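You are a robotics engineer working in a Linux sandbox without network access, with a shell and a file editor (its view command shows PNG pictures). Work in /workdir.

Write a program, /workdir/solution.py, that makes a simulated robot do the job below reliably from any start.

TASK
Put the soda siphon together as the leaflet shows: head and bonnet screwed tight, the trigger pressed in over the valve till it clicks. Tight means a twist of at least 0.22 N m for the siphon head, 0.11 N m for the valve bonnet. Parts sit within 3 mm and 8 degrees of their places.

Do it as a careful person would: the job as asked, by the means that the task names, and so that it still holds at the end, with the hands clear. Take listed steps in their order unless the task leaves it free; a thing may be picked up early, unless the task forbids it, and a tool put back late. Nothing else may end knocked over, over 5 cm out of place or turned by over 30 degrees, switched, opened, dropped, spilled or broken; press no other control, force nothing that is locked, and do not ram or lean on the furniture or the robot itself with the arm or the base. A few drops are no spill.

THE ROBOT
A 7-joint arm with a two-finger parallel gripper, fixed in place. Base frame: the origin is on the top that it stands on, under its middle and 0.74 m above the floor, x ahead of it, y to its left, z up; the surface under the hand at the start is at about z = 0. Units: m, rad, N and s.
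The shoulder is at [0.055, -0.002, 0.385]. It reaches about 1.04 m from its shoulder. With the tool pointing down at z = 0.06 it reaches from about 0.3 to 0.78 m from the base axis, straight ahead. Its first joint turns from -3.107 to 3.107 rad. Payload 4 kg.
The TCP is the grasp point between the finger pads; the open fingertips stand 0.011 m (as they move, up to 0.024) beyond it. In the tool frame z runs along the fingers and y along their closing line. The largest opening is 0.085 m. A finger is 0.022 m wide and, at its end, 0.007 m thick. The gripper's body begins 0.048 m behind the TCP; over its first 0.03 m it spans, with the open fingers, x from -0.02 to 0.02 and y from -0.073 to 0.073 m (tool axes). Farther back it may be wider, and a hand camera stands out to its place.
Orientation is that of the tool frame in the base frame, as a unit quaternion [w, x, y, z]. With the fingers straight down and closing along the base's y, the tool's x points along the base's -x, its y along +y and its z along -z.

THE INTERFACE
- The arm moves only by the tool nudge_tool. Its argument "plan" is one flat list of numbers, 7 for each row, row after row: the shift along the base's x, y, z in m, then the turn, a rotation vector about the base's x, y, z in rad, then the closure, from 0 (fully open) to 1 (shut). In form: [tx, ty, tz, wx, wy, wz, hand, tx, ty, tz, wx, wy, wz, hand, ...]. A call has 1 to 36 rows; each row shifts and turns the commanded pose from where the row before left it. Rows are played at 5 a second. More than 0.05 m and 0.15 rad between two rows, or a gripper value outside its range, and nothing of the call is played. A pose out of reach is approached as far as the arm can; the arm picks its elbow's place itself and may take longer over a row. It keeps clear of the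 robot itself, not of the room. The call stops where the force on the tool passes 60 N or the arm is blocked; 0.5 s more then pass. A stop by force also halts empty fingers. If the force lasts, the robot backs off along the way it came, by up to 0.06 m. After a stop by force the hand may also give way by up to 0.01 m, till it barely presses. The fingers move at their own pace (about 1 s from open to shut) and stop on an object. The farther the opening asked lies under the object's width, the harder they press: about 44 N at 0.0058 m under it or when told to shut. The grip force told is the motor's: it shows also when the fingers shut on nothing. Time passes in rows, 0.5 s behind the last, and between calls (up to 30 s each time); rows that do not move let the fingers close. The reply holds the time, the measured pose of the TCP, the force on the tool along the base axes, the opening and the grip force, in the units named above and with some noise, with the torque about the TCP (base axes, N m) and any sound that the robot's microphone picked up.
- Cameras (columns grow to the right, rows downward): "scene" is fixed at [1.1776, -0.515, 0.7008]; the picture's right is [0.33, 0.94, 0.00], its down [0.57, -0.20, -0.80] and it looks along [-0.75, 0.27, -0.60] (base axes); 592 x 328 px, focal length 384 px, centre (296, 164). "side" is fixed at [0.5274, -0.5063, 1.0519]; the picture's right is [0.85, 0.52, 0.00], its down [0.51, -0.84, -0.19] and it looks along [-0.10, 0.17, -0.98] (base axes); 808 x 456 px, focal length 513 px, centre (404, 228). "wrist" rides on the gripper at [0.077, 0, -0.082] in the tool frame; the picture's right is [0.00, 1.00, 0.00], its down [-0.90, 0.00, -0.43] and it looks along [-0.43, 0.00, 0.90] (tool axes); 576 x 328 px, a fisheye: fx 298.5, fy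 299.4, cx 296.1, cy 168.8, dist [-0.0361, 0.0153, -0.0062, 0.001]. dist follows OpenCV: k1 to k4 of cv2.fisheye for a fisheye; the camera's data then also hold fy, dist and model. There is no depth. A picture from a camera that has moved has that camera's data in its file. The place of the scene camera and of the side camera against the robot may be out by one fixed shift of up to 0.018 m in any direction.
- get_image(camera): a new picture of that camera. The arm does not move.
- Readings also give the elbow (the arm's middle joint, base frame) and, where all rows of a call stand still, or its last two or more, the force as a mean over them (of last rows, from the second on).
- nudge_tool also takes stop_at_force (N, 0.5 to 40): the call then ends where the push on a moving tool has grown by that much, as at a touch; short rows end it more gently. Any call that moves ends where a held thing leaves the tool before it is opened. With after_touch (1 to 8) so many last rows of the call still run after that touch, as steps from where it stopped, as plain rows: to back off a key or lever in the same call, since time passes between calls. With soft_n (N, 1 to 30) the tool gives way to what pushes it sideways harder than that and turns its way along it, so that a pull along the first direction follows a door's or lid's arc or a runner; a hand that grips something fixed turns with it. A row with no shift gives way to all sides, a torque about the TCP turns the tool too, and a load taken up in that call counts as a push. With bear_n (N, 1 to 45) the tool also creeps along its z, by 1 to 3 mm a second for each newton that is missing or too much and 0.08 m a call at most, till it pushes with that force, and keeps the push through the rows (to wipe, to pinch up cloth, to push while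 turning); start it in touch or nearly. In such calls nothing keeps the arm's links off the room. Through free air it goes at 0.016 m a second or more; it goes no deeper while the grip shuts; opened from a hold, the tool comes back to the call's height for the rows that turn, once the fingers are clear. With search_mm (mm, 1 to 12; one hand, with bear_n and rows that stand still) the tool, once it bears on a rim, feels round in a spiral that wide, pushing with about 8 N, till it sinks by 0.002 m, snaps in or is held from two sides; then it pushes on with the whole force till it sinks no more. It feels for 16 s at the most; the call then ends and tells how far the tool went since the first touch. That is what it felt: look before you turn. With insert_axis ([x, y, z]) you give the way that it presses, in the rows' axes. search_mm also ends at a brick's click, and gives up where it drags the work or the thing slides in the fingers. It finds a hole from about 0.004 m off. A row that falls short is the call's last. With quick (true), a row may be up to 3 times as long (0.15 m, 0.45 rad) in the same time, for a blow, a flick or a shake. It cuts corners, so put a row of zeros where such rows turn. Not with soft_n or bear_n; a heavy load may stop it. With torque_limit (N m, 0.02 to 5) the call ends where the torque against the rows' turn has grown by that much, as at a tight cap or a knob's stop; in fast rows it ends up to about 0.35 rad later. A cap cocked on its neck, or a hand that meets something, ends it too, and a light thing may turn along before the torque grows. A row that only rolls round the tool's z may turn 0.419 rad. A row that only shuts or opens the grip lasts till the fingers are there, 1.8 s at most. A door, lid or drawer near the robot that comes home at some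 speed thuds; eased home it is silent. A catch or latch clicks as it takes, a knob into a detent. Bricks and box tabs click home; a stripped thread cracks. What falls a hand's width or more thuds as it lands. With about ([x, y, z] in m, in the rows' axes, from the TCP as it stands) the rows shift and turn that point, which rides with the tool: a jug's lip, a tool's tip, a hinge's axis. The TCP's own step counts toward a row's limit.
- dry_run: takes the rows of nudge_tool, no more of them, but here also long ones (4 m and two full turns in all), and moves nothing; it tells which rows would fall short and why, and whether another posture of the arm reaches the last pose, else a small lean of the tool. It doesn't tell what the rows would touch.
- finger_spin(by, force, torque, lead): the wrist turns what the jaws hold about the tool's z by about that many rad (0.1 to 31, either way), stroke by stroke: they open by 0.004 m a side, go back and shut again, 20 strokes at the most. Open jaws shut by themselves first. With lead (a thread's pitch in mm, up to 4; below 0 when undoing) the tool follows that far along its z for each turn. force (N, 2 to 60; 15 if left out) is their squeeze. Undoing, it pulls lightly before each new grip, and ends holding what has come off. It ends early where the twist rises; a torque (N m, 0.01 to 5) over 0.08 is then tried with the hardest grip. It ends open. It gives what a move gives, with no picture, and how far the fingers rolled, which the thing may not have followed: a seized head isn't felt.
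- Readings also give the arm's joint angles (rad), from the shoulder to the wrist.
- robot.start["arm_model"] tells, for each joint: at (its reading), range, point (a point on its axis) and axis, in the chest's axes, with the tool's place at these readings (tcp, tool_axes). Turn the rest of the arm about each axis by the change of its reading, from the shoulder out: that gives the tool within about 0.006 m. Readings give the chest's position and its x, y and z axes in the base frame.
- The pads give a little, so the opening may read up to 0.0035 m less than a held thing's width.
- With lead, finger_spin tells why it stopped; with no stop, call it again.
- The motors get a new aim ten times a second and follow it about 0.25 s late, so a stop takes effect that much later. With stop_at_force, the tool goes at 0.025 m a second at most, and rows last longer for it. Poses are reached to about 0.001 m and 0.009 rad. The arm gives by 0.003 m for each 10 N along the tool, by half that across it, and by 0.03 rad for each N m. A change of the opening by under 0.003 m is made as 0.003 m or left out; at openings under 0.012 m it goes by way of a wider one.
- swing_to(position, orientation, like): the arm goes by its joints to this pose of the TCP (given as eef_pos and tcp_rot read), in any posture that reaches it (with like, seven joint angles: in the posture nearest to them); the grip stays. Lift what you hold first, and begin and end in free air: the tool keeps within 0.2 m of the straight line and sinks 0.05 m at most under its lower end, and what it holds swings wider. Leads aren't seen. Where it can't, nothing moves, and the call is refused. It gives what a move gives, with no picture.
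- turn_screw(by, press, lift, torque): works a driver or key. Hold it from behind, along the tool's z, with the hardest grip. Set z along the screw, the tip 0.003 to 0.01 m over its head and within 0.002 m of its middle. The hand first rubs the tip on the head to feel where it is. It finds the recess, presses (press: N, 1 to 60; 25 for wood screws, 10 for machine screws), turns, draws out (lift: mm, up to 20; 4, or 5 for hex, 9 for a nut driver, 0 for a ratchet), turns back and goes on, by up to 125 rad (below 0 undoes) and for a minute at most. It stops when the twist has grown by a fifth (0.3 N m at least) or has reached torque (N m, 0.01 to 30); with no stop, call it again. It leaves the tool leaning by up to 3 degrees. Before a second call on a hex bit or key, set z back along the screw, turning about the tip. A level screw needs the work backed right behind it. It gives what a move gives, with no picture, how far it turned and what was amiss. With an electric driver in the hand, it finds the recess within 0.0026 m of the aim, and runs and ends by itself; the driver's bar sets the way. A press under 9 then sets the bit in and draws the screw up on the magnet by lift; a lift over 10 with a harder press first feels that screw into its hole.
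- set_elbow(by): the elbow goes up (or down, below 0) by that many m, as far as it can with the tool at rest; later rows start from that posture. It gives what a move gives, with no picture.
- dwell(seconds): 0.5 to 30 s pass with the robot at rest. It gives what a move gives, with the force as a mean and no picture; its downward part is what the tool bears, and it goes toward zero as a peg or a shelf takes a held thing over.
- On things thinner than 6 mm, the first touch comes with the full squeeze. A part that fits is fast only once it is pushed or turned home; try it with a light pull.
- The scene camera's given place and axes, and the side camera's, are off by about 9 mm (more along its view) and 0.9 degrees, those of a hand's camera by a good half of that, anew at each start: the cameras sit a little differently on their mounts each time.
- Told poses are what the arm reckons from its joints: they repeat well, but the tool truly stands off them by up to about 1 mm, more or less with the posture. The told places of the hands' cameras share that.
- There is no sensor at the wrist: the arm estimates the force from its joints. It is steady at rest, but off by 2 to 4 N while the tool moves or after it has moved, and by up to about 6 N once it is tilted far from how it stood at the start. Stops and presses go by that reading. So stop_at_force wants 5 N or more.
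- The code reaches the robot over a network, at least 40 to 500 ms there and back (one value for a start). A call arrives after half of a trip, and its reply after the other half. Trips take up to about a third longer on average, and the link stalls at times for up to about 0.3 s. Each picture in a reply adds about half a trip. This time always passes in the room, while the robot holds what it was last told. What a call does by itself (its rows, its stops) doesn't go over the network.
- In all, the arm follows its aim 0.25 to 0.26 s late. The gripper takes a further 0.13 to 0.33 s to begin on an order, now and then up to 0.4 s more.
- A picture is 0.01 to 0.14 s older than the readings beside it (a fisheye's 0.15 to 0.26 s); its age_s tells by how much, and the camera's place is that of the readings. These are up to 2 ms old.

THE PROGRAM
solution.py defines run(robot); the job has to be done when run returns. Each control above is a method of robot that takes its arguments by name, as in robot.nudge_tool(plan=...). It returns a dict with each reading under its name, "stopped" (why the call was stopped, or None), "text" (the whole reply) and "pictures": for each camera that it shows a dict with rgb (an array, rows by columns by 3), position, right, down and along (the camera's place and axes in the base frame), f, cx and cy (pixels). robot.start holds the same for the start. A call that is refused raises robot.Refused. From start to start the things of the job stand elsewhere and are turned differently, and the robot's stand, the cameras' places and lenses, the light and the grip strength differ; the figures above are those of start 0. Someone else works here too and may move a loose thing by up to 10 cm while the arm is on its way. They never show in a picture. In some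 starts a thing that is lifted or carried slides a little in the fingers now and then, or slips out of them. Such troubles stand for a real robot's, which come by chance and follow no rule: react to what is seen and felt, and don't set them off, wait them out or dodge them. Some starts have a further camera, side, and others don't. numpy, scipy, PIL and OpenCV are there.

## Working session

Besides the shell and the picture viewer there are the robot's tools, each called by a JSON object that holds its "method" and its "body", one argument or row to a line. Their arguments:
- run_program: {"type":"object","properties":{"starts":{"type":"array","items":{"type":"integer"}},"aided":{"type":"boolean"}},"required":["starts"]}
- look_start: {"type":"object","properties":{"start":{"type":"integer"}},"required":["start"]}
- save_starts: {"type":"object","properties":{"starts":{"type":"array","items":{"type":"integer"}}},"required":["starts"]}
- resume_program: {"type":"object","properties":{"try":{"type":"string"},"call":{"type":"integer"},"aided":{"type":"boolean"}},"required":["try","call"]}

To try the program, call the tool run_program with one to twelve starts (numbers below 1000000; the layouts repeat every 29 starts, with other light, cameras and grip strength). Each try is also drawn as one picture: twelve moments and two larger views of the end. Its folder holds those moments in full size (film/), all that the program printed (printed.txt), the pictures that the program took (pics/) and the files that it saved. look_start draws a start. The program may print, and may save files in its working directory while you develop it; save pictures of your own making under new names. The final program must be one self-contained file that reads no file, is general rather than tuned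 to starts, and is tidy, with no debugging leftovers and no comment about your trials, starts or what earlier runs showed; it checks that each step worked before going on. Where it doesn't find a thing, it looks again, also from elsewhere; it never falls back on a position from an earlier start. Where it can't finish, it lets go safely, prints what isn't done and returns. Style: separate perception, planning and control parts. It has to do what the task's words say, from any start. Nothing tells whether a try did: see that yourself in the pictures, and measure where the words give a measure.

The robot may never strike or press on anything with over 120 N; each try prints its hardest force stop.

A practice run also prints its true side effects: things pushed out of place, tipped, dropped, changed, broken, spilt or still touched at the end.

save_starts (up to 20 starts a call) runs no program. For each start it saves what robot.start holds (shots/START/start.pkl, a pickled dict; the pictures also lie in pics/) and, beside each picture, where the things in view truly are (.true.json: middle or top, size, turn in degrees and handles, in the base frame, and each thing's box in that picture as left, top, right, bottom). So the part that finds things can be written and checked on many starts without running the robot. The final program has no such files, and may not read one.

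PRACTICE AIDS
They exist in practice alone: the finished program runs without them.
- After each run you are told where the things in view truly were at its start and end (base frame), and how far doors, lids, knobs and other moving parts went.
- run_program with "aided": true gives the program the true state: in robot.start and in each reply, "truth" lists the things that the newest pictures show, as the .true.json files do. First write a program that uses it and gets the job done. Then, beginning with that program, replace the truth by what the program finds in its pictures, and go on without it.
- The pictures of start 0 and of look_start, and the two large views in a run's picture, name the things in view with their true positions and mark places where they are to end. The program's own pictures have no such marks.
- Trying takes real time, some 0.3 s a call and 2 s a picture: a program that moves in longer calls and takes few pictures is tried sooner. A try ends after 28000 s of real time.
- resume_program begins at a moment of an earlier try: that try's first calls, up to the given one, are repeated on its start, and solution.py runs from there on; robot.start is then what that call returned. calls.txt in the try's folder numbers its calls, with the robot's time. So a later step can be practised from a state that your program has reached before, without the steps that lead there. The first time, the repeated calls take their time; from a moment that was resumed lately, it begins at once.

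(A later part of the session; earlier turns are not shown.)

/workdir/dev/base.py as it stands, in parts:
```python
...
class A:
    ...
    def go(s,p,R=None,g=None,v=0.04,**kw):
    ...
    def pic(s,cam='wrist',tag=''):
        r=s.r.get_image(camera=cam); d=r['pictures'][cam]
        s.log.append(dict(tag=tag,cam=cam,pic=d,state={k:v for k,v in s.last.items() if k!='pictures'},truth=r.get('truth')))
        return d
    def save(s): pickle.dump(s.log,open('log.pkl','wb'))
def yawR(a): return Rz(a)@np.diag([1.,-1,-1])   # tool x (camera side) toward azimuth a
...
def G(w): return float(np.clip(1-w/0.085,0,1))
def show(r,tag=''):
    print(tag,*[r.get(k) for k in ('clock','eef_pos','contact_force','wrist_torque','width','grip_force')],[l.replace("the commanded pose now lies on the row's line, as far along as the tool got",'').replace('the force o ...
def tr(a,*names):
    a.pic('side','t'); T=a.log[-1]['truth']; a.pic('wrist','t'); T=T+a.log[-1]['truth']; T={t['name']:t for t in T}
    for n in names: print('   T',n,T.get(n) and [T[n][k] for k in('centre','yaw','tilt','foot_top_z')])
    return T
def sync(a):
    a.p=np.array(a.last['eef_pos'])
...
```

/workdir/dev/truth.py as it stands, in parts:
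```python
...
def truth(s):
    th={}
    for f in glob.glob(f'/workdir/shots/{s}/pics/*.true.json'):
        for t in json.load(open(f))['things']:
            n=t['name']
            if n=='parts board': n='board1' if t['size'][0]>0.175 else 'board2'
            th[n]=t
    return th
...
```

```bash
cd /workdir && ls && ls dev runs && cat dev/base.py && cat solution.py
```

```text
dev
pics
runs
shots
solution.py
start0
tmp
dev:
__pycache__
ba.py
ba2.py
base.py
cam.py
dims.py
kin.py
models.py
shape.py
truth.py

runs:
003_start0
004_start0
005_start8
006_start8
007_start8
008_start8
009_start8
010_start8
011_start8
from kin import *
class A:
    def __init__(s,robot):
        s.r=robot; s.last=robot.start; s.p=np.array(robot.start['eef_pos']); s.R=q2R(robot.start['tcp_rot']); s.g=0
        s.k=Kin(robot.start) if 'arm_model' in robot.start else Kin(pickle.load(open('/workdir/shots/0/start.pkl','rb')))
        s.log=[]
    @property
    def q(s): return np.array(s.last['joint angles'])
    def go(s,p,R=None,g=None,v=0.04,**kw):
        if R is None: R=s.R
        if g is not None: s.g=g
        p=np.array(p,float); d=p-s.p; w=logR(R@s.R.T)
        n=int(max(1,np.ceil(np.linalg.norm(d)/v),np.ceil(np.linalg.norm(w)/0.13)))
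        plan=(list(d/n)+list(w/n)+[s.g])*n+[0,0,0,0,0,0,s.g]*(0 if kw else 2)
        s.last=s.r.nudge_tool(plan=[float(x) for x in plan],**kw); s.p=p; s.R=R
        e=np.array(s.last['eef_pos'])-p
        if np.abs(e).max()>0.003 or s.last['stopped']: (kw or print('err',np.round(e,4),str(s.last['stopped'])[:80]))
        return s.last
    def swing(s,p,R,like=None):
        kw={} if like is None else {'like':[float(x) for x in like]}
        s.last=s.r.swing_to(position=[float(x) for x in p],orientation=R2q(R),**kw); s.p=np.array(p,float); s.R=R
        print('swing',np.round(np.array(s.last['eef_pos'])-p,4),s.last['joint angles'],like if like is None else np.round(like,2),s.last['clock'])
    def pic(s,cam='wrist',tag=''):
        r=s.r.get_image(camera=cam); d=r['pictures'][cam]
        s.log.append(dict(tag=tag,cam=cam,pic=d,state={k:v for k,v in s.last.items() if k!='pictures'},truth=r.get('truth')))
        return d
    def save(s): pickle.dump(s.log,open('log.pkl','wb'))
def yawR(a): return Rz(a)@np.diag([1.,-1,-1])   # tool x (camera side) toward azimuth a
def tip(w): return 0.011+np.sqrt(0.0571**2-(w/2-0.0049)**2)-0.043
def G(w): return float(np.clip(1-w/0.085,0,1))
def show(r,tag=''):
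    print(tag,*[r.get(k) for k in ('clock','eef_pos','contact_force','wrist_torque','width','grip_force')],[l.replace("the commanded pose now lies on the row's line, as far along as the tool got",'').replace('the force on the tool changed by as much as was asked','force') for l in r['text'].split('\n') if l.split(':')[0] not in ('clock','eef_pos','tcp_rot','contact_force','mean force','wrist_torque','width','grip_force','joint angles','elbow','chest position','chest axes',"joints allow a turn about the tool's z of")])
def tr(a,*names):
    a.pic('side','t'); T=a.log[-1]['truth']; a.pic('wrist','t'); T=T+a.log[-1]['truth']; T={t['name']:t for t in T}
    for n in names: print('   T',n,T.get(n) and [T[n][k] for k in('centre','yaw','tilt','foot_top_z')])
    return T
def sync(a):
    a.p=np.array(a.last['eef_pos'])
def sols(a,p,R,sw=(0,0.5,-0.5,1,-1)):
    o=[]
    for s in seeds(p,R,sw):
        q,ok=a.k.ik(np.array(p),R,s)
        if ok and np.min(np.minimum(q-a.k.lim[:,0],a.k.lim[:,1]-q))>0.1: o.append(q)
    return o
def fine(a,p,n=3,verbose=False):
    p=np.array(p,float)
    for i in range(n):
        e=p-np.array(a.last['eef_pos'])
        if verbose: print('   fine',np.round(e*1000,1))
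        if np.abs(e).max()<0.00021: break
        a.last=a.r.nudge_tool(plan=[float(x) for x in e]+[0,0,0,a.g])
    a.p=p
import sys; sys.path.insert(0,'/workdir/dev')
from base import *
def run(robot):
    a=A(robot); a.g=G(0.03); B=np.array([.5,-.24,0]); Z=np.array([0,0,1.])
    def pick(P,ztip,wo,wc,yaw):
        a.go([a.p[0],a.p[1],0.3],g=G(wo)); a.go([P[0],P[1],0.3],yawR(yaw)); a.go([P[0],P[1],ztip+0.06]); a.pic('wrist','pre'); a.go([P[0],P[1],ztip+0.0242]); fine(a,a.p,4,True)
        show(a.go(a.p,g=G(wc)),'grip'); a.pic('wrist','held'); show(a.go([P[0],P[1],0.3],v=0.03),'lift'); a.go(B+0.3*Z,yawR(-1.1),v=0.03)
    a.go(B+0.3*Z,yawR(0))
    pick([0.351,-0.321],0.012+0.032,0.03,0.0,-0.8)
    a.go(B+(0.201+0.032+0.0242+0.004)*Z); fine(a,a.p,4,True); a.pic('wrist','above')
    show(a.go(B+0.226*Z,stop_at_force=6,v=0.002),'in'); sync(a); tr(a,'valve stem')
    a.go(a.p,g=G(0.02)); a.go(a.p+0.03*Z); tr(a,'valve stem')
    pick([0.676,-0.377],0.012,0.035,0.010,-0.5)
    a.go(B+(0.228+0.012+0.0242+0.004)*Z); fine(a,a.p,4,True); a.pic('wrist','above')
    show(a.go(B+0.227*Z,stop_at_force=6,v=0.002),'in'); sync(a); tr(a,'valve stem','valve spring')
    a.go(a.p,g=G(0.03)); a.go(a.p+0.03*Z); tr(a,'valve stem','valve spring')
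    pick([0.608,-0.193],0.006,0.05,0.026,0)
    a.go(B+(0.228+0.006+0.0235+0.004)*Z); fine(a,a.p,4,True); a.pic('wrist','above')
    show(a.go(B+0.22*Z,stop_at_force=6,v=0.002),'in'); sync(a); tr(a,'valve stem','valve spring','valve bonnet')
    a.save()
```

```bash
cd /workdir && cat dev/kin.py dev/cam.py dev/shape.py dev/models.py
```

```text
import numpy as np, pickle
from scipy.spatial.transform import Rotation as Rot
def q2R(q): return Rot.from_quat([q[1],q[2],q[3],q[0]]).as_matrix()
def R2q(R):
    x,y,z,w=Rot.from_matrix(R).as_quat(); return [float(w),float(x),float(y),float(z)]
def rv(w): return Rot.from_rotvec(w).as_matrix()
def logR(R): return Rot.from_matrix(R).as_rotvec()
def Rz(a): return rv([0,0,a])
def Ry(a): return rv([0,a,0])
def Rx(a): return rv([a,0,0])
DOWN=np.diag([-1.,1,-1])
def rod(a,t):
    K=np.array([[0,-a[2],a[1]],[a[2],0,-a[0]],[-a[1],a[0],0]])
    return np.eye(3)+np.sin(t)*K+(1-np.cos(t))*K@K
class Kin:
    def __init__(s,start):
        m=start['arm_model']; C=np.array(start['chest axes']).T; c=np.array(start['chest position'])
        s.q0=np.array(m['at']); s.lim=np.array(m['range'])
        s.pt=np.array(m['point'])@C.T+c; s.ax=np.array(m['axis'])@C.T; s.ax/=np.linalg.norm(s.ax,axis=1)[:,None]
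        s.tcp=C@np.array(m['tcp'])+c; s.Rt=C@np.array(m['tool_axes']).T
    def fk(s,q):
        R=np.eye(3); t=np.zeros(3); P=[];A=[]
        for i in range(7):
            P.append(R@s.pt[i]+t); A.append(R@s.ax[i])
            Ri=rod(s.ax[i],q[i]-s.q0[i]); t=t+R@(s.pt[i]-Ri@s.pt[i]); R=R@Ri
        return R@s.tcp+t,R@s.Rt,np.array(P),np.array(A)
    def ik(s,p,R,q,it=60):
        q=np.array(q,float)
        for _ in range(it):
            pp,RR,P,A=s.fk(q); e=np.r_[p-pp,0.3*logR(R@RR.T)]
            if np.abs(e).max()<2e-4: return q,True
            J=np.vstack([np.cross(A,pp-P).T,0.3*A.T])
            dq=J.T@np.linalg.solve(J@J.T+1e-4*np.eye(6),e); dq*=min(1,0.4/np.abs(dq).max())
            q=np.clip(q+dq,s.lim[:,0]+0.02,s.lim[:,1]-0.02)
        return q,False
def seeds(p,R,swivels=(0,)):
    S=np.array([0.06,0,0.385]); L1,L2=0.4208,0.3144; W=np.asarray(p)-0.3095*R[:,2]; d=np.linalg.norm(W-S); out=[]
    if not 0.25<d<L1+L2-0.003: return out
    n=(W-S)/d; up=np.array([0,0,1.])-n[2]*n; up/=np.linalg.norm(up); along=(L1**2-L2**2+d*d)/(2*d)
    for sw in swivels:
        e=(along*n+np.sqrt(L1**2-along**2)*(rod(n,sw)@up)); f=W-S-e
        q1=np.arctan2(e[1],e[0]); q2=np.arccos(e[2]/L1)
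        if np.cos(q1-np.arctan2(n[1],n[0]))<-0.2: q1=(q1+2*np.pi)%(2*np.pi)-np.pi; q2=-q2
        A=Rz(q1)@Ry(q2); g=A.T@f; q3=-np.arctan2(g[1],g[0]); q4=np.arccos(np.clip(g[2]/L2,-1,1))
        a,b,c=Rot.from_matrix((A@Rz(-q3)@Ry(q4)).T@R@Rz(np.pi)).as_euler('ZYZ')
        wrap=lambda t:(t+np.pi)%(2*np.pi)-np.pi
        out+=[np.array([q1,q2,q3,q4,-a,b,-c]),np.array([q1,q2,q3,q4,wrap(np.pi-a),-b,wrap(np.pi-c)])]
    return out
import numpy as np, cv2
from kin import *
class Cam:
    def __init__(s,d,corr=None):
        s.rgb=d['rgb']; s.f=d['f']; s.fy=d.get('fy',d['f']); s.c=np.array([d['cx'],d['cy']]); s.k=d.get('dist')
        R=np.c_[d['right'],d['down'],d['along']]; u,_,vt=np.linalg.svd(R); s.R0=u@vt; s.p0=np.array(d['position'])
        s.set(np.zeros(6) if corr is None else corr)
    def set(s,x):
        s.p=s.p0+s.R0@x[:3]; s.R=s.R0@rv(x[3:6]); s.sc=1+(x[6] if len(x)>6 else 0); s.dc=np.array(x[7:9]) if len(x)>7 else np.zeros(2)
    def proj(s,P):
        X=(np.asarray(P)-s.p)@s.R
        if s.k is None: return X[...,:2]/X[...,2:]*s.f*s.sc+s.c
        r=np.hypot(X[...,0],X[...,1])+1e-12; t=np.arctan2(r,X[...,2]); t2=t*t; k=s.k
        td=t*(1+t2*(k[0]+t2*(k[1]+t2*(k[2]+t2*k[3]))))
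        return X[...,:2]*(td/r)[...,None]*[s.f*s.sc,s.fy*s.sc]+s.c+s.dc
    def ray(s,uv):
        m=(np.asarray(uv,float)-s.c-s.dc)/[s.f*s.sc,s.fy*s.sc]
        if s.k is None: X=np.concatenate([m,np.ones(m.shape[:-1]+(1,))],-1); X/=np.linalg.norm(X,axis=-1,keepdims=True)
        else:
            td=np.hypot(m[...,0],m[...,1])+1e-12; t=td.copy(); k=s.k
            for _ in range(6):
                t2=t*t; t=td/(1+t2*(k[0]+t2*(k[1]+t2*(k[2]+t2*k[3]))))
            X=np.concatenate([m*(np.sin(t)/td)[...,None],np.cos(t)[...,None]],-1)
        return X@s.R.T
    def plane(s,o,ex,ey,half,res):
        g=np.arange(-half,half,res)+res/2; P=np.asarray(o)+g[None,:,None]*np.asarray(ex)+g[:,None,None]*np.asarray(ey)
        uv=s.proj(P).astype(np.float32)
        return cv2.remap(s.rgb,uv[...,0],uv[...,1],cv2.INTER_CUBIC)
    def crop(s,P,half,size=400):
        z=np.asarray(P)-s.p; z/=np.linalg.norm(z); ex=np.cross(z,[0,0,1.]); 
        ex=ex/np.linalg.norm(ex); ey=np.cross(z,ex)
        return s.plane(P,ex,ey,half,2*half/size)[:size,:size]
from cam import *
class Prism:
    """Convex solid between two like polygons."""
    def __init__(s,a,b):
        a,b=np.asarray(a,float)/1000,np.asarray(b,float)/1000; n=len(a); s.v=np.vstack([a,b]); mid=s.v.mean(0)
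        i=np.arange(n); j=(i+1)%n
        N=np.vstack([np.cross(b[j]-a[i],b[i]-a[j]),np.cross(a[n//3]-a[0],a[2*n//3]-a[0]),np.cross(b[n//3]-b[0],b[2*n//3]-b[0])])
        on=np.vstack([a,a[:1],b[:1]]); N/=np.linalg.norm(N,axis=1)[:,None]; N*=np.sign(np.sum(N*(on-mid),1))[:,None]
        s.n=N; s.d=np.sum(N*on,1)
        s.e=np.vstack([np.c_[j,j+n,i,j],np.c_[i,j,i,0*i+n],np.c_[i+n,j+n,i,0*i+n+1]])
        s.sharp=np.sum(N[s.e[:,2]]*N[s.e[:,3]],1)<0.8
    def hit(s,P,D):
        num=s.d-1e-4-P@s.n.T; den=D@s.n.T
        t=num/np.where(np.abs(den)<1e-12,1e-12,den)
        return np.where(den<0,t,-np.inf).max(1),np.where(den>=0,t,np.inf).min(1)
def frame(z):
    z=np.asarray(z,float)/np.linalg.norm(z); y=np.cross(z,[1,0,0]) if abs(z[0])<0.9 else np.cross(z,[0,0,-1]); y/=np.linalg.norm(y)
    return np.c_[np.cross(y,z),y,z]
def rodp(p,q,r,r2=None,n=24):
    F=frame(np.subtract(q,p)); t=np.arange(n)*2*np.pi/n; ring=np.c_[np.cos(t),np.sin(t),0*t]@F.T*(1+3.3/n**2)
    return Prism(np.add(p,r*ring),np.add(q,(r if r2 is None else r2)*ring))
def cyl(z0,z1,r,r2=None,x=0,n=24): return rodp([x,0,z0],[x,0,z1],r,r2,n)
def box(x0,x1,y0,y1,z0,z1):
    sq=np.array([[x0,y0],[x1,y0],[x1,y1],[x0,y1]]); return Prism(np.c_[sq,[z0]*4],np.c_[sq,[z1]*4])
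def slab(xz,hy):
    xz=np.array(xz,float); return Prism(np.c_[xz[:,0],[-hy]*len(xz),xz[:,1]],np.c_[xz[:,0],[hy]*len(xz),xz[:,1]])
def ring(z,r,up=1,x=0,n=24):
    t=np.arange(n)*2*np.pi/n; return np.c_[x+r*np.cos(t),r*np.sin(t),0*t+z]/1000,np.array([0,0,up])
def square(z,h,x=0): return np.array([[x-h,-h,z],[x+h,-h,z],[x+h,h,z],[x-h,h,z]])/1000,np.array([0,0,1])
class Shape:
    def __init__(s,solids,marks=()):
        s.solids=solids; s.marks=marks; s.v=np.vstack([x.v for x in solids])
    def edges(s,eye,step):
        A,B,sil=[],[],[]
        for b in s.solids:
            fr=b.n@eye>b.d; f1,f2=fr[b.e[:,2]],fr[b.e[:,3]]; k=(f1!=f2)|(b.sharp&f1)
            A.append(b.v[b.e[k,0]]);B.append(b.v[b.e[k,1]]); sil.append((f1!=f2)[k])
        for pts,n in s.marks:
            if (eye-pts[0])@n>0: A.append(pts);B.append(np.roll(pts,1,0)); sil.append(np.zeros(len(pts),bool))
        A,B,sil=np.vstack(A),np.vstack(B),np.concatenate(sil); L=np.linalg.norm(B-A,axis=1); n=np.maximum(1,np.round(L/step)).astype(int)
        k=np.repeat(np.arange(len(A)),n); t=(np.arange(len(k))-np.repeat(np.cumsum(n)-n,n)+0.5)/n[k]
        P=A[k]+t[:,None]*(B-A)[k]; T=((B-A)/L[:,None])[k]; sil=sil[k]; D=eye-P; D/=np.linalg.norm(D,axis=1)[:,None]
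        vis=np.ones(len(P),bool)
        for b in s.solids:
            t0,t1=b.hit(P,D); h=t0<t1; vis&=~(h&(t1>0)); sil=sil&~h
        return P[vis],T[vis],sil[vis]
    def mask(s,cam,R,p,shape=None):
        m=np.zeros(cam.rgb.shape[:2],np.uint8)
        for b in s.solids:
            cv2.fillConvexPoly(m,cv2.convexHull(np.round(cam.proj(b.v@R.T+p)*8).astype(np.int32)),1,shift=3)
        return m
def smooth(cam):
    if not hasattr(cam,'img'): cam.img=cv2.GaussianBlur(np.sqrt(cam.rgb.astype(np.float32)/255),(0,0),0.6)
    return cam.img
def profile(cam,uv,nrm,S):
    g=(uv[:,None]+S[None,:,None]*nrm[:,None]).astype(np.float32)
    a,b=[cv2.remap(smooth(cam),*(g+k*0.7*nrm[:,None].astype(np.float32)).transpose(2,0,1),cv2.INTER_CUBIC,borderMode=cv2.BORDER_REPLICATE) for k in (1,-1)]
    return np.linalg.norm(a-b,axis=2)
def measure(cam,P,T,sig):
    uv=cam.proj(P); t=cam.proj(P+1e-4*T)-uv; t/=np.linalg.norm(t,axis=1)[:,None]+1e-12; nrm=t[:,::-1]*[1,-1]
    S=np.arange(-3*sig-1,3*sig+1.01,0.5); g=profile(cam,uv,nrm,S)
    peak=np.zeros_like(g,bool); peak[:,1:-1]=(g[:,1:-1]>=g[:,:-2])&(g[:,1:-1]>g[:,2:])
    w=peak*g**2/(g**2+0.05**2)*np.exp(-0.5*(S/sig)**2); k=w.argmax(1).clip(1,len(S)-2); i=np.arange(len(k))
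    a,b,c=g[i,k-1],g[i,k],g[i,k+1]; off=S[k]+0.25*np.clip((a-c)/np.minimum(a-2*b+c,-1e-6),-1,1)
    h,wd=cam.rgb.shape[:2]; ins=(uv[:,0]>4)&(uv[:,0]<wd-5)&(uv[:,1]>4)&(uv[:,1]<h-5)
    return uv,nrm,off,w[i,k]*ins,ins
def fit(shape,cams,R,p,free=(0,1,2,3,4,5),sigs=(5,4,3,2,1.5,1,1),step=0.0015):
    for sig in sigs:
        H=np.zeros((6,6)); g=np.zeros(6); sc=[]
        for c in cams:
            P,T,sil=shape.edges(R.T@(c.p-p),step); Q=P@R.T; P=Q+p
            uv,nrm,off,w,ins=measure(c,P,T@R.T,sig)
            G=np.stack([np.sum((c.proj(P+1e-5*e)-uv)*nrm,1)/1e-5 for e in np.eye(3)],1); J=np.c_[G,np.cross(Q,G)]
            H+=J.T@(J*w[:,None]); g+=J.T@(w*off); sc.append(w[ins])
        f=list(free); x=np.zeros(6); x[f]=np.linalg.solve((H+np.diag([1e5]*3+[1e2]*3))[np.ix_(f,f)],g[f])
        p=p+x[:3]; R=rv(x[3:])@R
    return R,p,np.concatenate(sc).mean()
def overlay(shape,c,R,p,half=None,size=400,mid=None):
    if mid is None: mid=R@(shape.v.max(0)+shape.v.min(0))/2+p
    if half is None: half=0.6*np.ptp(shape.v,axis=0).max()
    z=mid-c.p; d=np.linalg.norm(z); z/=d; ex=np.cross(z,[0,0,1.]); ex/=np.linalg.norm(ex); ey=np.cross(z,ex)
    im=c.plane(mid,ex,ey,half,2*half/size)[:size,:size,::-1].copy()
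    P,T,sil=shape.edges(R.T@(c.p-p),0.001); X=P@R.T+p-c.p; X=X*(d/(X@z))[:,None]
    for x,y,s_ in zip(X@ex,X@ey,sil): cv2.circle(im,(int(((x+half)/(2*half)*size-.5)*8),int(((y+half)/(2*half)*size-.5)*8)),6,(255,0,255) if s_ else (0,0,255),-1,cv2.LINE_AA,3)
    return im
from shape import *
BOTTLE=Shape([cyl(137,155,15,n=32)],[ring(155,9,n=32)])
TUBE=Shape([cyl(0,107,4.5),cyl(107,116,4.5,7.5),cyl(116,118,13.5),cyl(118,132,6)])
SEAL=Shape([cyl(0,5,13.5)],[ring(5,6.75)])
STEM=Shape([cyl(0,5,6.5),cyl(5,46,3)])
SPRING=Shape([cyl(0,24,6.5)])
HEAD=Shape([cyl(0,21,20.5,n=32),cyl(21,31,20.5,13,n=32),cyl(31,48,13),cyl(48,58,9),rodp([10,0,38],[40,0,38],4,n=12),rodp([40,0,38],[54,0,22],4,n=12),
  box(-44,-12,-8,8,31,35),box(-44,-28,-8,8,35,49)],[ring(0,16,-1),ring(58,7),square(49,4,-36)])
```

```bash
cd /workdir && cat dev/dims.py dev/ba2.py dev/truth.py tmp/w.py tmp/mont.py; cat shots/8/pics/000_scene.true.json | head -80; cat runs/011_start8/printed.txt | tail -30
```

```text
from shape import *
def m_bottle(d): return Shape([cyl(d['nz'],155,d['nr'],n=32),cyl(d['s2'],d['nz'],d['r2'],d['r3'],n=32),cyl(d['s1'],d['s2'],d['r1'],d['r2'],n=32),cyl(d['s0'],d['s1'],d['r0'],d['r1'],n=32),cyl(8,d['s0'],d['r0'],n=32),box(-d['ho'],d['ho'],-d['ho'],d['ho'],0,d['hh'])],[ring(155,d['bore'],n=32),square(d['hh'],d['hi'])])
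D_bottle=dict(nz=137,nr=15,s2=130,r2=28,r3=15,s1=116,r1=38,s0=102,r0=41,ho=57,hh=13,bore=9,hi=45)
def m_trig(d):
    a=np.arctan2(d['drop'],d['hl']-d['k'])
    return Shape([box(-d['p'],d['p'],-d['py'],d['py'],0,d['z0']),box(-d['k'],d['nose'],-7,7,d['z0'],55),slab([[-d['k'],55],[-d['k'],d['z0']],[-d['hl'],d['z0']-d['drop']],[-d['hl'],55-d['drop']]],7)])
D_trig=dict(p=3.5,py=3.5,z0=47,k=8,nose=38,hl=46,drop=21)
def m_head(d): return Shape([cyl(0,d['z1'],d['r1'],n=32),cyl(d['z1'],d['z2'],d['r1'],d['r2'],n=32),cyl(d['z2'],d['z3'],d['r2']),cyl(d['z3'],58,d['r3']),rodp([10,0,d['sz']],[d['sx'],0,d['sz2']],d['sr'],n=12),rodp([d['sx'],0,d['sz2']],[d['ex'],0,d['ez']],d['sr'],n=12),
  box(-d['x1'],-12,-d['hy'],d['hy'],d['pz0'],d['pz1']),box(-d['x1'],-d['x0'],-d['hy'],d['hy'],d['pz1'],d['top'])],[ring(0,d['b0'],-1),ring(58,d['b1']),square(d['top'],d['sq'],-(d['x0']+d['x1'])/2)])
D_head=dict(z1=21,r1=20.5,z2=31,r2=13,z3=48,r3=9,sz=38,sz2=38,sx=41,sr=4,ex=55,ez=22,x1=43,x0=28,hy=7.5,pz0=31,pz1=35,top=49,b0=16,b1=7,sq=4)
def m_bon(d): return Shape([cyl(0,d['h'],d['r'],n=32)],[ring(d['h'],d['b'])])
D_bon=dict(h=22,r=15.5,b=4)
def score(sh,cams,R,p):
    t=[]
    for c in cams:
        P,T,sil=sh.edges(R.T@(c.p-p),0.001); uv,n,off,w,ins=measure(c,P@R.T+p,T@R.T,0.9); t.append(w[ins])
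    return np.concatenate(t).mean()
def tune(mk,d,cams,R,p,free,steps=(1,1,0.5,0.5,0.25)):
    d=dict(d); d0=dict(d)
    for st in steps:
        R,p,_=fit(mk(d),cams,R,p,free,sigs=(2,1,1)); best=score(mk(d),cams,R,p)
        for k in d:
            for sg in (1,-1):
                while True:
                    e=dict(d); e[k]+=sg*st; s=score(mk(e),cams,R,p)
                    if s>best+2e-4 and abs(e[k]-d0[k])<2.6: best,d=s,e
                    else: break
    print(round(best,3),d); return d,R,p
def calib(items,cams,x,sigs=(4,3,2,1.5,1,1)):
    """items: list of [shape,R,p,free,cam indices]"""
    for sig in sigs:
        n=6+6*len(items); H=np.zeros((n,n)); g=np.zeros(n)
        for c in cams: c.set(x)
        for k,(sh,R,p,free,idx) in enumerate(items):
            for i in idx:
                c=cams[i]; P,T,sil=sh.edges(R.T@(c.p-p),0.0015); Q=P@R.T; P=Q+p
                uv,nrm,off,w,ins=measure(c,P,T@R.T,sig)
                G=np.stack([np.sum((c.proj(P+1e-5*e)-uv)*nrm,1)/1e-5 for e in np.eye(3)],1); J=np.zeros((len(P),n))
                J[:,:3]=-G@c.R0; J[:,3:6]=-np.cross(P-c.p,G)@c.R; J[:,6+6*k:12+6*k]=np.c_[G,np.cross(Q,G)]
                H+=J.T@(J*w[:,None]); g+=J.T@(w*off)
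        f=list(range(6))+[6+6*k+j for k,it in enumerate(items) for j in it[3]]; dx=np.zeros(n)
        dx[f]=np.linalg.solve((H+np.diag(([1e5]*3+[1e3]*3)*(1+len(items))))[np.ix_(f,f)],g[f]); x=x+dx[:6]
        for k,it in enumerate(items): it[2]=it[2]+dx[6+6*k:9+6*k]; it[1]=rv(dx[9+6*k:12+6*k])@it[1]
    for c in cams: c.set(x)
    return x
from dims import *
import itertools
NECK=Shape([cyl(138,155,15,n=32)],[ring(155,9,n=32)])
BLOB=Shape([cyl(0,160,48)])
def feats(c,B):
    g=cv2.cvtColor(c.rgb,cv2.COLOR_RGB2GRAY)
    m=np.full(g.shape,255,np.uint8); m[215:,60:225]=0; m[215:,385:530]=0; m[:70,:45]=0;m[:70,-45:]=0; m[-70:,:45]=0;m[-70:,-45:]=0
    m[BLOB.mask(c,np.eye(3),B)>0]=0
    kp,de=cv2.SIFT_create(contrastThreshold=0.015,enable_precise_upscale=True).detectAndCompute(g,m)
    k=[i for i,q in enumerate(kp) if q.size<12]
    return np.array([kp[i].pt for i in k]),de[k]
def epi(a,b,ra,rb):
    ra,rb=ra@a.R.T,rb@b.R.T; t=b.p-a.p; t/=np.linalg.norm(t)
    na,nb=np.cross(t,ra),np.cross(t,rb)
    return 300*np.sum(na*rb,1)/np.sqrt(np.sum(na*na,1)+np.sum(nb*nb,1))
def pairs(cams,B):
    F=[feats(c,B) for c in cams]; M=[]; bf=cv2.BFMatcher()
    rays=[c.ray(f[0])@c.R for c,f in zip(cams,F)]
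    for i,j in itertools.combinations(range(len(cams)),2):
        if np.linalg.norm(cams[i].p-cams[j].p)<0.02 or min(len(F[i][0]),len(F[j][0]))<2: continue
        m=[(a.queryIdx,a.trainIdx) for a,b in bf.knnMatch(F[i][1],F[j][1],k=2) if a.distance<0.7*b.distance and a.distance<220]
        if len(m)<4: continue
        m=np.array(m); ua,ub=rays[i][m[:,0]],rays[j][m[:,1]]
        ok=np.abs(epi(cams[i],cams[j],ua,ub))<20
        if ok.sum()>=4: M.append((i,j,ua[ok],ub[ok]))
    return M
def calib2(items,cams,M,x,sigs=(8,6,4,3,2,1.5,1,1,1),we=0.1):
    def E(x):
        for c in cams: c.set(x)
        return np.concatenate([epi(cams[i],cams[j],a,b) for i,j,a,b in M])
    for sig in sigs:
        n=6+6*len(items); H=np.zeros((n,n)); g=np.zeros(n)
        J=np.stack([E(x+1e-5*d) for d in np.eye(6)],1); e=E(x); J=(J-e[:,None])/1e-5; w=1/(1+(e/(0.6*sig))**2)
        H[:6,:6]=J.T@(J*w[:,None]); g[:6]=-J.T@(w*e)
        for k,(sh,R,p,free,idx) in enumerate(items):
            for i in idx:
                c=cams[i]; P,T,sil=sh.edges(R.T@(c.p-p),0.0015); Q=P@R.T; P=Q+p
                uv,nrm,off,w,ins=measure(c,P,T@R.T,sig); w=w*we
                G=np.stack([np.sum((c.proj(P+1e-5*e)-uv)*nrm,1)/1e-5 for e in np.eye(3)],1); J=np.zeros((len(P),n))
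                J[:,:3]=-G@c.R0; J[:,3:6]=-np.cross(P-c.p,G)@c.R; J[:,6+6*k:12+6*k]=np.c_[G,np.cross(Q,G)]
                H+=J.T@(J*w[:,None]); g+=J.T@(w*off)
        f=list(range(6))+[6+6*k+j for k,it in enumerate(items) for j in it[3]]; dx=np.zeros(n)
        dx[f]=np.linalg.solve((H+np.diag(([1e4]*3+[1e3]*3)*(1+len(items))))[np.ix_(f,f)],g[f]); x=x+dx[:6]
        for k,it in enumerate(items): it[2]=it[2]+dx[6+6*k:9+6*k]; it[1]=rv(dx[9+6*k:12+6*k])@it[1]
    e=E(x); print('calib',x,len(e),np.median(np.abs(e)),[it[2] for it in items])
    return x
import json,glob,pickle
def truth(s):
    th={}
    for f in glob.glob(f'/workdir/shots/{s}/pics/*.true.json'):
        for t in json.load(open(f))['things']:
            n=t['name']
            if n=='parts board': n='board1' if t['size'][0]>0.175 else 'board2'
            th[n]=t
    return th
def start(s): return pickle.load(open(f'/workdir/shots/{s}/start.pkl','rb'))
import sys,pickle; sys.path[:0]=['tmp','dev']
from mont import *
L=pickle.load(open(f'runs/{sys.argv[1]}/log.pkl','rb'))
cam=sys.argv[2]; W=[e for e in L if e['cam']==cam]
print([(i,e['tag']) for i,e in enumerate(W)])
idx=[int(x) for x in sys.argv[3].split(',')] if len(sys.argv)>3 else range(len(W))
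mont([W[i]['pic']['rgb'][:,110:480,::-1] if cam=='wrist' else W[i]['pic']['rgb'][...,::-1] for i in idx],'tmp/m1.png',4 if cam=='wrist' else 2,labels=list(idx),scale=1.2 if cam=='wrist' else 1)
import sys,cv2,numpy as np
def mont(files,out,cols,scale=1.0,labels=None):
    ims=[]
    for i,f in enumerate(files):
        im=cv2.imread(f) if isinstance(f,str) else f
        if scale!=1: im=cv2.resize(im,None,fx=scale,fy=scale,interpolation=cv2.INTER_CUBIC if scale>1 else cv2.INTER_AREA)
        im=im.copy()
        if labels: cv2.putText(im,str(labels[i]),(4,16),cv2.FONT_HERSHEY_SIMPLEX,0.55,(255,0,255),2)
        ims.append(im)
    h=max(i.shape[0] for i in ims); w=max(i.shape[1] for i in ims)
    rows=(len(ims)+cols-1)//cols
    M=np.zeros((rows*h,cols*w,3),np.uint8)
    for k,im in enumerate(ims): M[k//cols*h:k//cols*h+im.shape[0],k%cols*w:k%cols*w+im.shape[1]]=im
    cv2.imwrite(out,M)
{"time_s": 0.0, "things": [{"name": "dip tube", "centre": [0.208, -0.304, 0.078], "size": [0.027, 0.027, 0.132], "yaw": -18.0, "tilt": 0, "foot_top_z": [0.012, 0.144], "box": [256, 131, 265, 154]}, {"name": "neck seal", "centre": [0.265, -0.323, 0.027], "size": [0.027, 0.027, 0.005], "yaw": -18.0, "tilt": 0, "foot_top_z": [0.024, 0.029], "box": [264, 171, 273, 178]}, {"name": "valve stem", "centre": [0.351, -0.321, 0.035], "size": [0.013, 0.013, 0.046], "yaw": 16.0, "tilt": 0, "foot_top_z": [0.012, 0.058], "box": [285, 178, 290, 192]}, {"name": "valve spring", "centre": [0.676, -0.377, 0.012], "size": [0.013, 0.013, 0.024], "yaw": 101.0, "tilt": 0, "foot_top_z": [0.0, 0.024], "box": [357, 255, 362, 265]}, {"name": "siphon head", "centre": [0.453, -0.408, 0.016], "size": [0.101, 0.042, 0.058], "yaw": -25.0, "tilt": 100, "foot_top_z": [-0.022, 0.054], "box": [276, 204, 300, 235]}, {"name":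 "valve bonnet", "centre": [0.608, -0.193, 0.011], "size": [0.032, 0.032, 0.022], "yaw": -32.0, "tilt": 0, "foot_top_z": [0.0, 0.022], "box": [378, 207, 391, 221]}, {"name": "siphon trigger", "centre": [0.607, -0.341, 0.007], "size": [0.084, 0.014, 0.055], "yaw": 50.0, "tilt": 90, "foot_top_z": [0.0, 0.014], "box": [332, 232, 366, 249]}, {"name": "siphon bottle", "centre": [0.5, -0.24, 0.078], "size": [0.088, 0.088, 0.155], "yaw": 0.0, "tilt": 0, "foot_top_z": [0.0, 0.155], "box": [322, 158, 366, 217]}, {"name": "parts board", "centre": [0.265, -0.323, 0.036], "size": [0.18, 0.09, 0.072], "yaw": -18.0, "tilt": 0, "foot_top_z": [0.0, 0.072], "box": [245, 150, 294, 202]}]}   fine [-0.3 -0.5 -0.3]
   fine [0.1 1.3 0.3]
grip 325.8 [0.6763, -0.3763, 0.0362] [0.9, 1.0, -1.0] [-0.41, 0.07, 0.19] 0.0125 15.6 []
err [-0.0016  0.0019 -0.059 ] None
lift 329.8 [0.6744, -0.3751, 0.241] [1.3, 0.3, -0.8] [-0.17, 0.29, 0.02] 0.0125 18.9 ['out of reach, approached as far as the arm can: row 8 (row 8: joint 4 at its end (1 is at the shoulder); short by 0.03 m and 0.0 rad)']
err [-0.0015  0.0013 -0.0591] None
err [-0.0002  0.0008 -0.0436] None
   fine [ 0.2 -0.8 43.6]
   fine [ 1.3 -1.5 15.8]
   fine [ 0.4  0.9 -0.2]
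   fine [-0.6  0.1 -0.7]
in 342.6 [0.5, -0.2399, 0.2478] [0.1, 1.4, 0.1] [-0.4, 0.14, -0.04] 0.0117 18.6 ['stopped in row 13: force; ']
   T valve stem [[0.5, -0.241, 0.2], -6.0, 0, [0.177, 0.223]]
   T valve spring [[0.502, -0.243, 0.236], 46.0, 13, [0.222, 0.249]]
   T valve stem [[0.5, -0.241, 0.2], -6.0, 0, [0.177, 0.223]]
   T valve spring [[0.53, -0.364, 0.006], 158.0, 90, [-0.002, 0.014]]
   fine [ 0.7 -0.7  0.4]
   fine [-0.6  0.4  0.1]
   fine [ 0.2 -0.3 -0.2]
   fine [ 0.3 -0.1 -0.7]
grip 361.6 [0.6085, -0.1936, 0.0295] [0.3, 1.6, -0.8] [-0.37, 0.19, -0.15] 0.032 23.3 []
lift 365.0 [0.608, -0.1935, 0.2999] [1.3, 0.1, -2.9] [0.0, 0.17, -0.15] 0.032 23.1 []
   fine [0.  0.2 0.8]
   fine [-0.2  0.3 -0.6]
   fine [-0.1  0.3 -0.4]
   fine [ 0.  -0.7  0.3]
in 378.2 [0.5006, -0.2411, 0.2249] [0.5, -0.9, -0.2] [-0.16, 0.16, -0.03] 0.032 23.7 ['stopped in row 21: force; ']
   T valve stem [[0.5, -0.24, 0.2], -1.0, 0, [0.177, 0.223]]
   T valve spring [[0.53, -0.364, 0.006], 158.0, 90, [-0.002, 0.014]]
   T valve bonnet [[0.5, -0.24, 0.206], -95.0, 0, [0.195, 0.217]]
```

View /workdir/start0/pics/000_side.png

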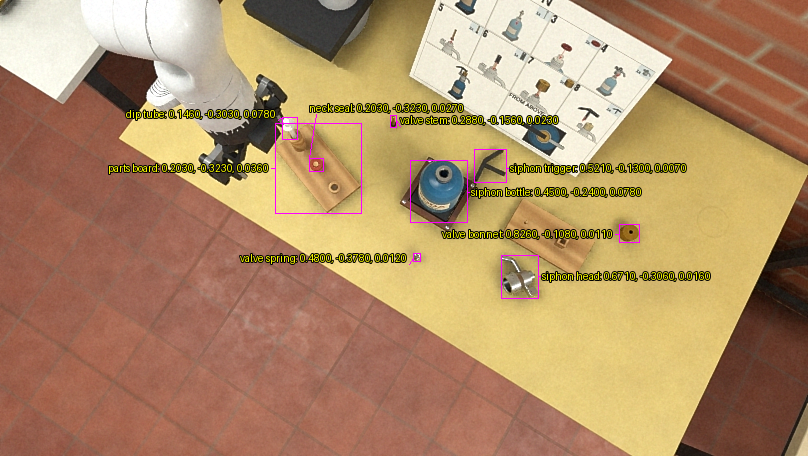

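```bash
cd /workdir && tail -75 runs/011_start8/calls.txt | cut -c1-170; head -30 runs/011_start8/printed.txt | cut -c1-200; python -c "
import sys; sys.path.insert(0,'dev')
from truth import *
for k,v in truth(8).items(): print(k,v['centre'],v['yaw'],v['tilt'])"
```

```text
160 275.9 s nudge_tool
161 276.1 s get_image
162 278.9 s nudge_tool
163 279.2 s get_image
164 282.8 s nudge_tool
165 284.1 s nudge_tool
166 286.6 s nudge_tool
167 288.7 s nudge_tool
168 288.9 s get_image
169 290.4 s nudge_tool
170 292.5 s nudge_tool
171 292.7 s get_image
172 295.5 s nudge_tool
173 297.8 s nudge_tool
174 299.2 s nudge_tool
175 300.1 s nudge_tool
176 301.1 s nudge_tool
177 302.1 s nudge_tool
178 303.0 s nudge_tool
179 303.2 s get_image
180 307.5 s nudge_tool
181 307.7 s get_image
182 308.0 s get_image
183 309.9 s nudge_tool
184 311.3 s nudge_tool
185 311.5 s get_image
186 311.8 s get_image
187 313.2 s nudge_tool
188 315.9 s nudge_tool
189 318.5 s nudge_tool
190 318.7 s get_image
191 320.2 s nudge_tool
192 321.2 s nudge_tool
193 322.1 s nudge_tool
194 323.0 s nudge_tool
195 323.9 s nudge_tool
196 325.8 s nudge_tool
197 326.1 s get_image
198 329.8 s nudge_tool
199 333.7 s nudge_tool
200 335.1 s nudge_tool
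201 336.0 s nudge_tool
202 336.9 s nudge_tool
203 337.8 s nudge_tool
204 338.7 s nudge_tool
205 339.0 s get_image
206 342.6 s nudge_tool
207 342.8 s get_image
208 343.1 s get_image
209 345.2 s nudge_tool
210 346.6 s nudge_tool
211 346.8 s get_image
212 347.2 s get_image
213 348.6 s nudge_tool
214 351.5 s nudge_tool
215 353.8 s nudge_tool
216 354.0 s get_image
217 355.4 s nudge_tool
218 356.4 s nudge_tool
219 357.3 s nudge_tool
220 358.2 s nudge_tool
221 359.1 s nudge_tool
222 361.6 s nudge_tool
223 362.0 s get_image
224 365.0 s nudge_tool
225 367.9 s nudge_tool
226 369.2 s nudge_tool
227 370.1 s nudge_tool
228 371.1 s nudge_tool
229 372.0 s nudge_tool
230 372.9 s nudge_tool
231 373.1 s get_image
232 378.2 s nudge_tool
233 378.4 s get_image
234 378.7 s get_image
   fine [-0.2  0.   0. ]
grip 292.5 [0.3512, -0.321, 0.0682] [0.7, 0.2, -0.4] [-0.32, 0.15, 0.08] 0.0066 38.3 []
lift 295.5 [0.3508, -0.3208, 0.301] [1.8, 0.8, -2.0] [-0.21, 0.31, -0.16] 0.0066 38.1 []
   fine [ 0.2 -0.4 -0.4]
   fine [-0.7  0.1  1. ]
   fine [ 0.8  0.2 -0.4]
   fine [-0.6 -0.1 -0.1]
in 307.5 [0.4996, -0.2403, 0.233] [1.7, 0.6, 0.8] [-0.27, 0.27, 0.14] 0.0066 37.9 ['stopped in row 17: force; ']
   T valve stem [[0.499, -0.24, 0.2], -1.0, 0, [0.177, 0.223]]
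   T valve stem [[0.499, -0.24, 0.2], -1.0, 0, [0.177, 0.223]]
err [-0.0168  0.0124 -0.0001] None
err [-0.017   0.0129 -0.0006] None
err [-0.0164  0.0134 -0.0003] None
   fine [ 16.4 -13.4   0.3]
   fine [0.5 0.5 0.2]
   fine [-0.3 -0.5 -0.3]
   fine [0.1 1.3 0.3]
grip 325.8 [0.6763, -0.3763, 0.0362] [0.9, 1.0, -1.0] [-0.41, 0.07, 0.19] 0.0125 15.6 []
err [-0.0016  0.0019 -0.059 ] None
lift 329.8 [0.6744, -0.3751, 0.241] [1.3, 0.3, -0.8] [-0.17, 0.29, 0.02] 0.0125 18.9 ['out of reach, approached as far as the arm can: row 8 (row 8: joint 4 at its end (1 is at the shoulder); short by
err [-0.0015  0.0013 -0.0591] None
err [-0.0002  0.0008 -0.0436] None
   fine [ 0.2 -0.8 43.6]
   fine [ 1.3 -1.5 15.8]
   fine [ 0.4  0.9 -0.2]
   fine [-0.6  0.1 -0.7]
in 342.6 [0.5, -0.2399, 0.2478] [0.1, 1.4, 0.1] [-0.4, 0.14, -0.04] 0.0117 18.6 ['stopped in row 13: force; ']
   T valve stem [[0.5, -0.241, 0.2], -6.0, 0, [0.177, 0.223]]
   T valve spring [[0.502, -0.243, 0.236], 46.0, 13, [0.222, 0.249]]
   T valve stem [[0.5, -0.241, 0.2], -6.0, 0, [0.177, 0.223]]
dip tube [0.208, -0.304, 0.078] -18.0 0
neck seal [0.265, -0.323, 0.027] -18.0 0
valve stem [0.351, -0.321, 0.035] 16.0 0
valve spring [0.676, -0.377, 0.012] 101.0 0
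siphon head [0.453, -0.408, 0.016] -25.0 100
valve bonnet [0.608, -0.193, 0.011] -32.0 0
siphon trigger [0.607, -0.341, 0.007] 50.0 90
siphon bottle [0.5, -0.24, 0.078] 0.0 0
board1 [0.265, -0.323, 0.036] -18.0 0
```

```bash
cd /workdir && cat > solution.py <<'EOF'
import sys; sys.path.insert(0,'/workdir/dev')
from base import *
def run(robot):
    a=A(robot); a.g=G(0.03); B=np.array([.4995,-.2403,0]); Z=np.array([0,0,1.])
    a.p=np.array([0.5,-0.24,0.263]); a.R=yawR(-1.1)
    def pick(P,ztip,wo,wc,yaw):
        a.go([a.p[0],a.p[1],0.28],g=G(wo)); a.go([P[0],P[1],0.15],yawR(yaw)); a.go([P[0],P[1],ztip+0.06]); a.pic('wrist','pre'); a.go([P[0],P[1],ztip+0.0242],v=0.01); 
        show(a.go(a.p,g=G(wc)),'grip'); a.pic('wrist','held'); show(a.go([P[0],P[1],0.15],v=0.03),'lift'); a.go(B+0.3*Z+[0.06,-0.04,0],yawR(-1.1),v=0.03);  a.go(B+0.3*Z)
    pick([0.676,-0.377],0.012,0.035,0.010,-0.5)
    tr(a,'valve stem','valve spring')
    show(a.go(B+(0.228+0.012+0.0242+0.004)*Z,v=0.01),'above'); a.pic('wrist','above');tr(a,'valve stem','valve spring')
    show(a.go(B+0.227*Z,stop_at_force=6,v=0.002),'in'); sync(a); tr(a,'valve stem','valve spring')
    a.save()
EOF
```

```text
(no output)
```

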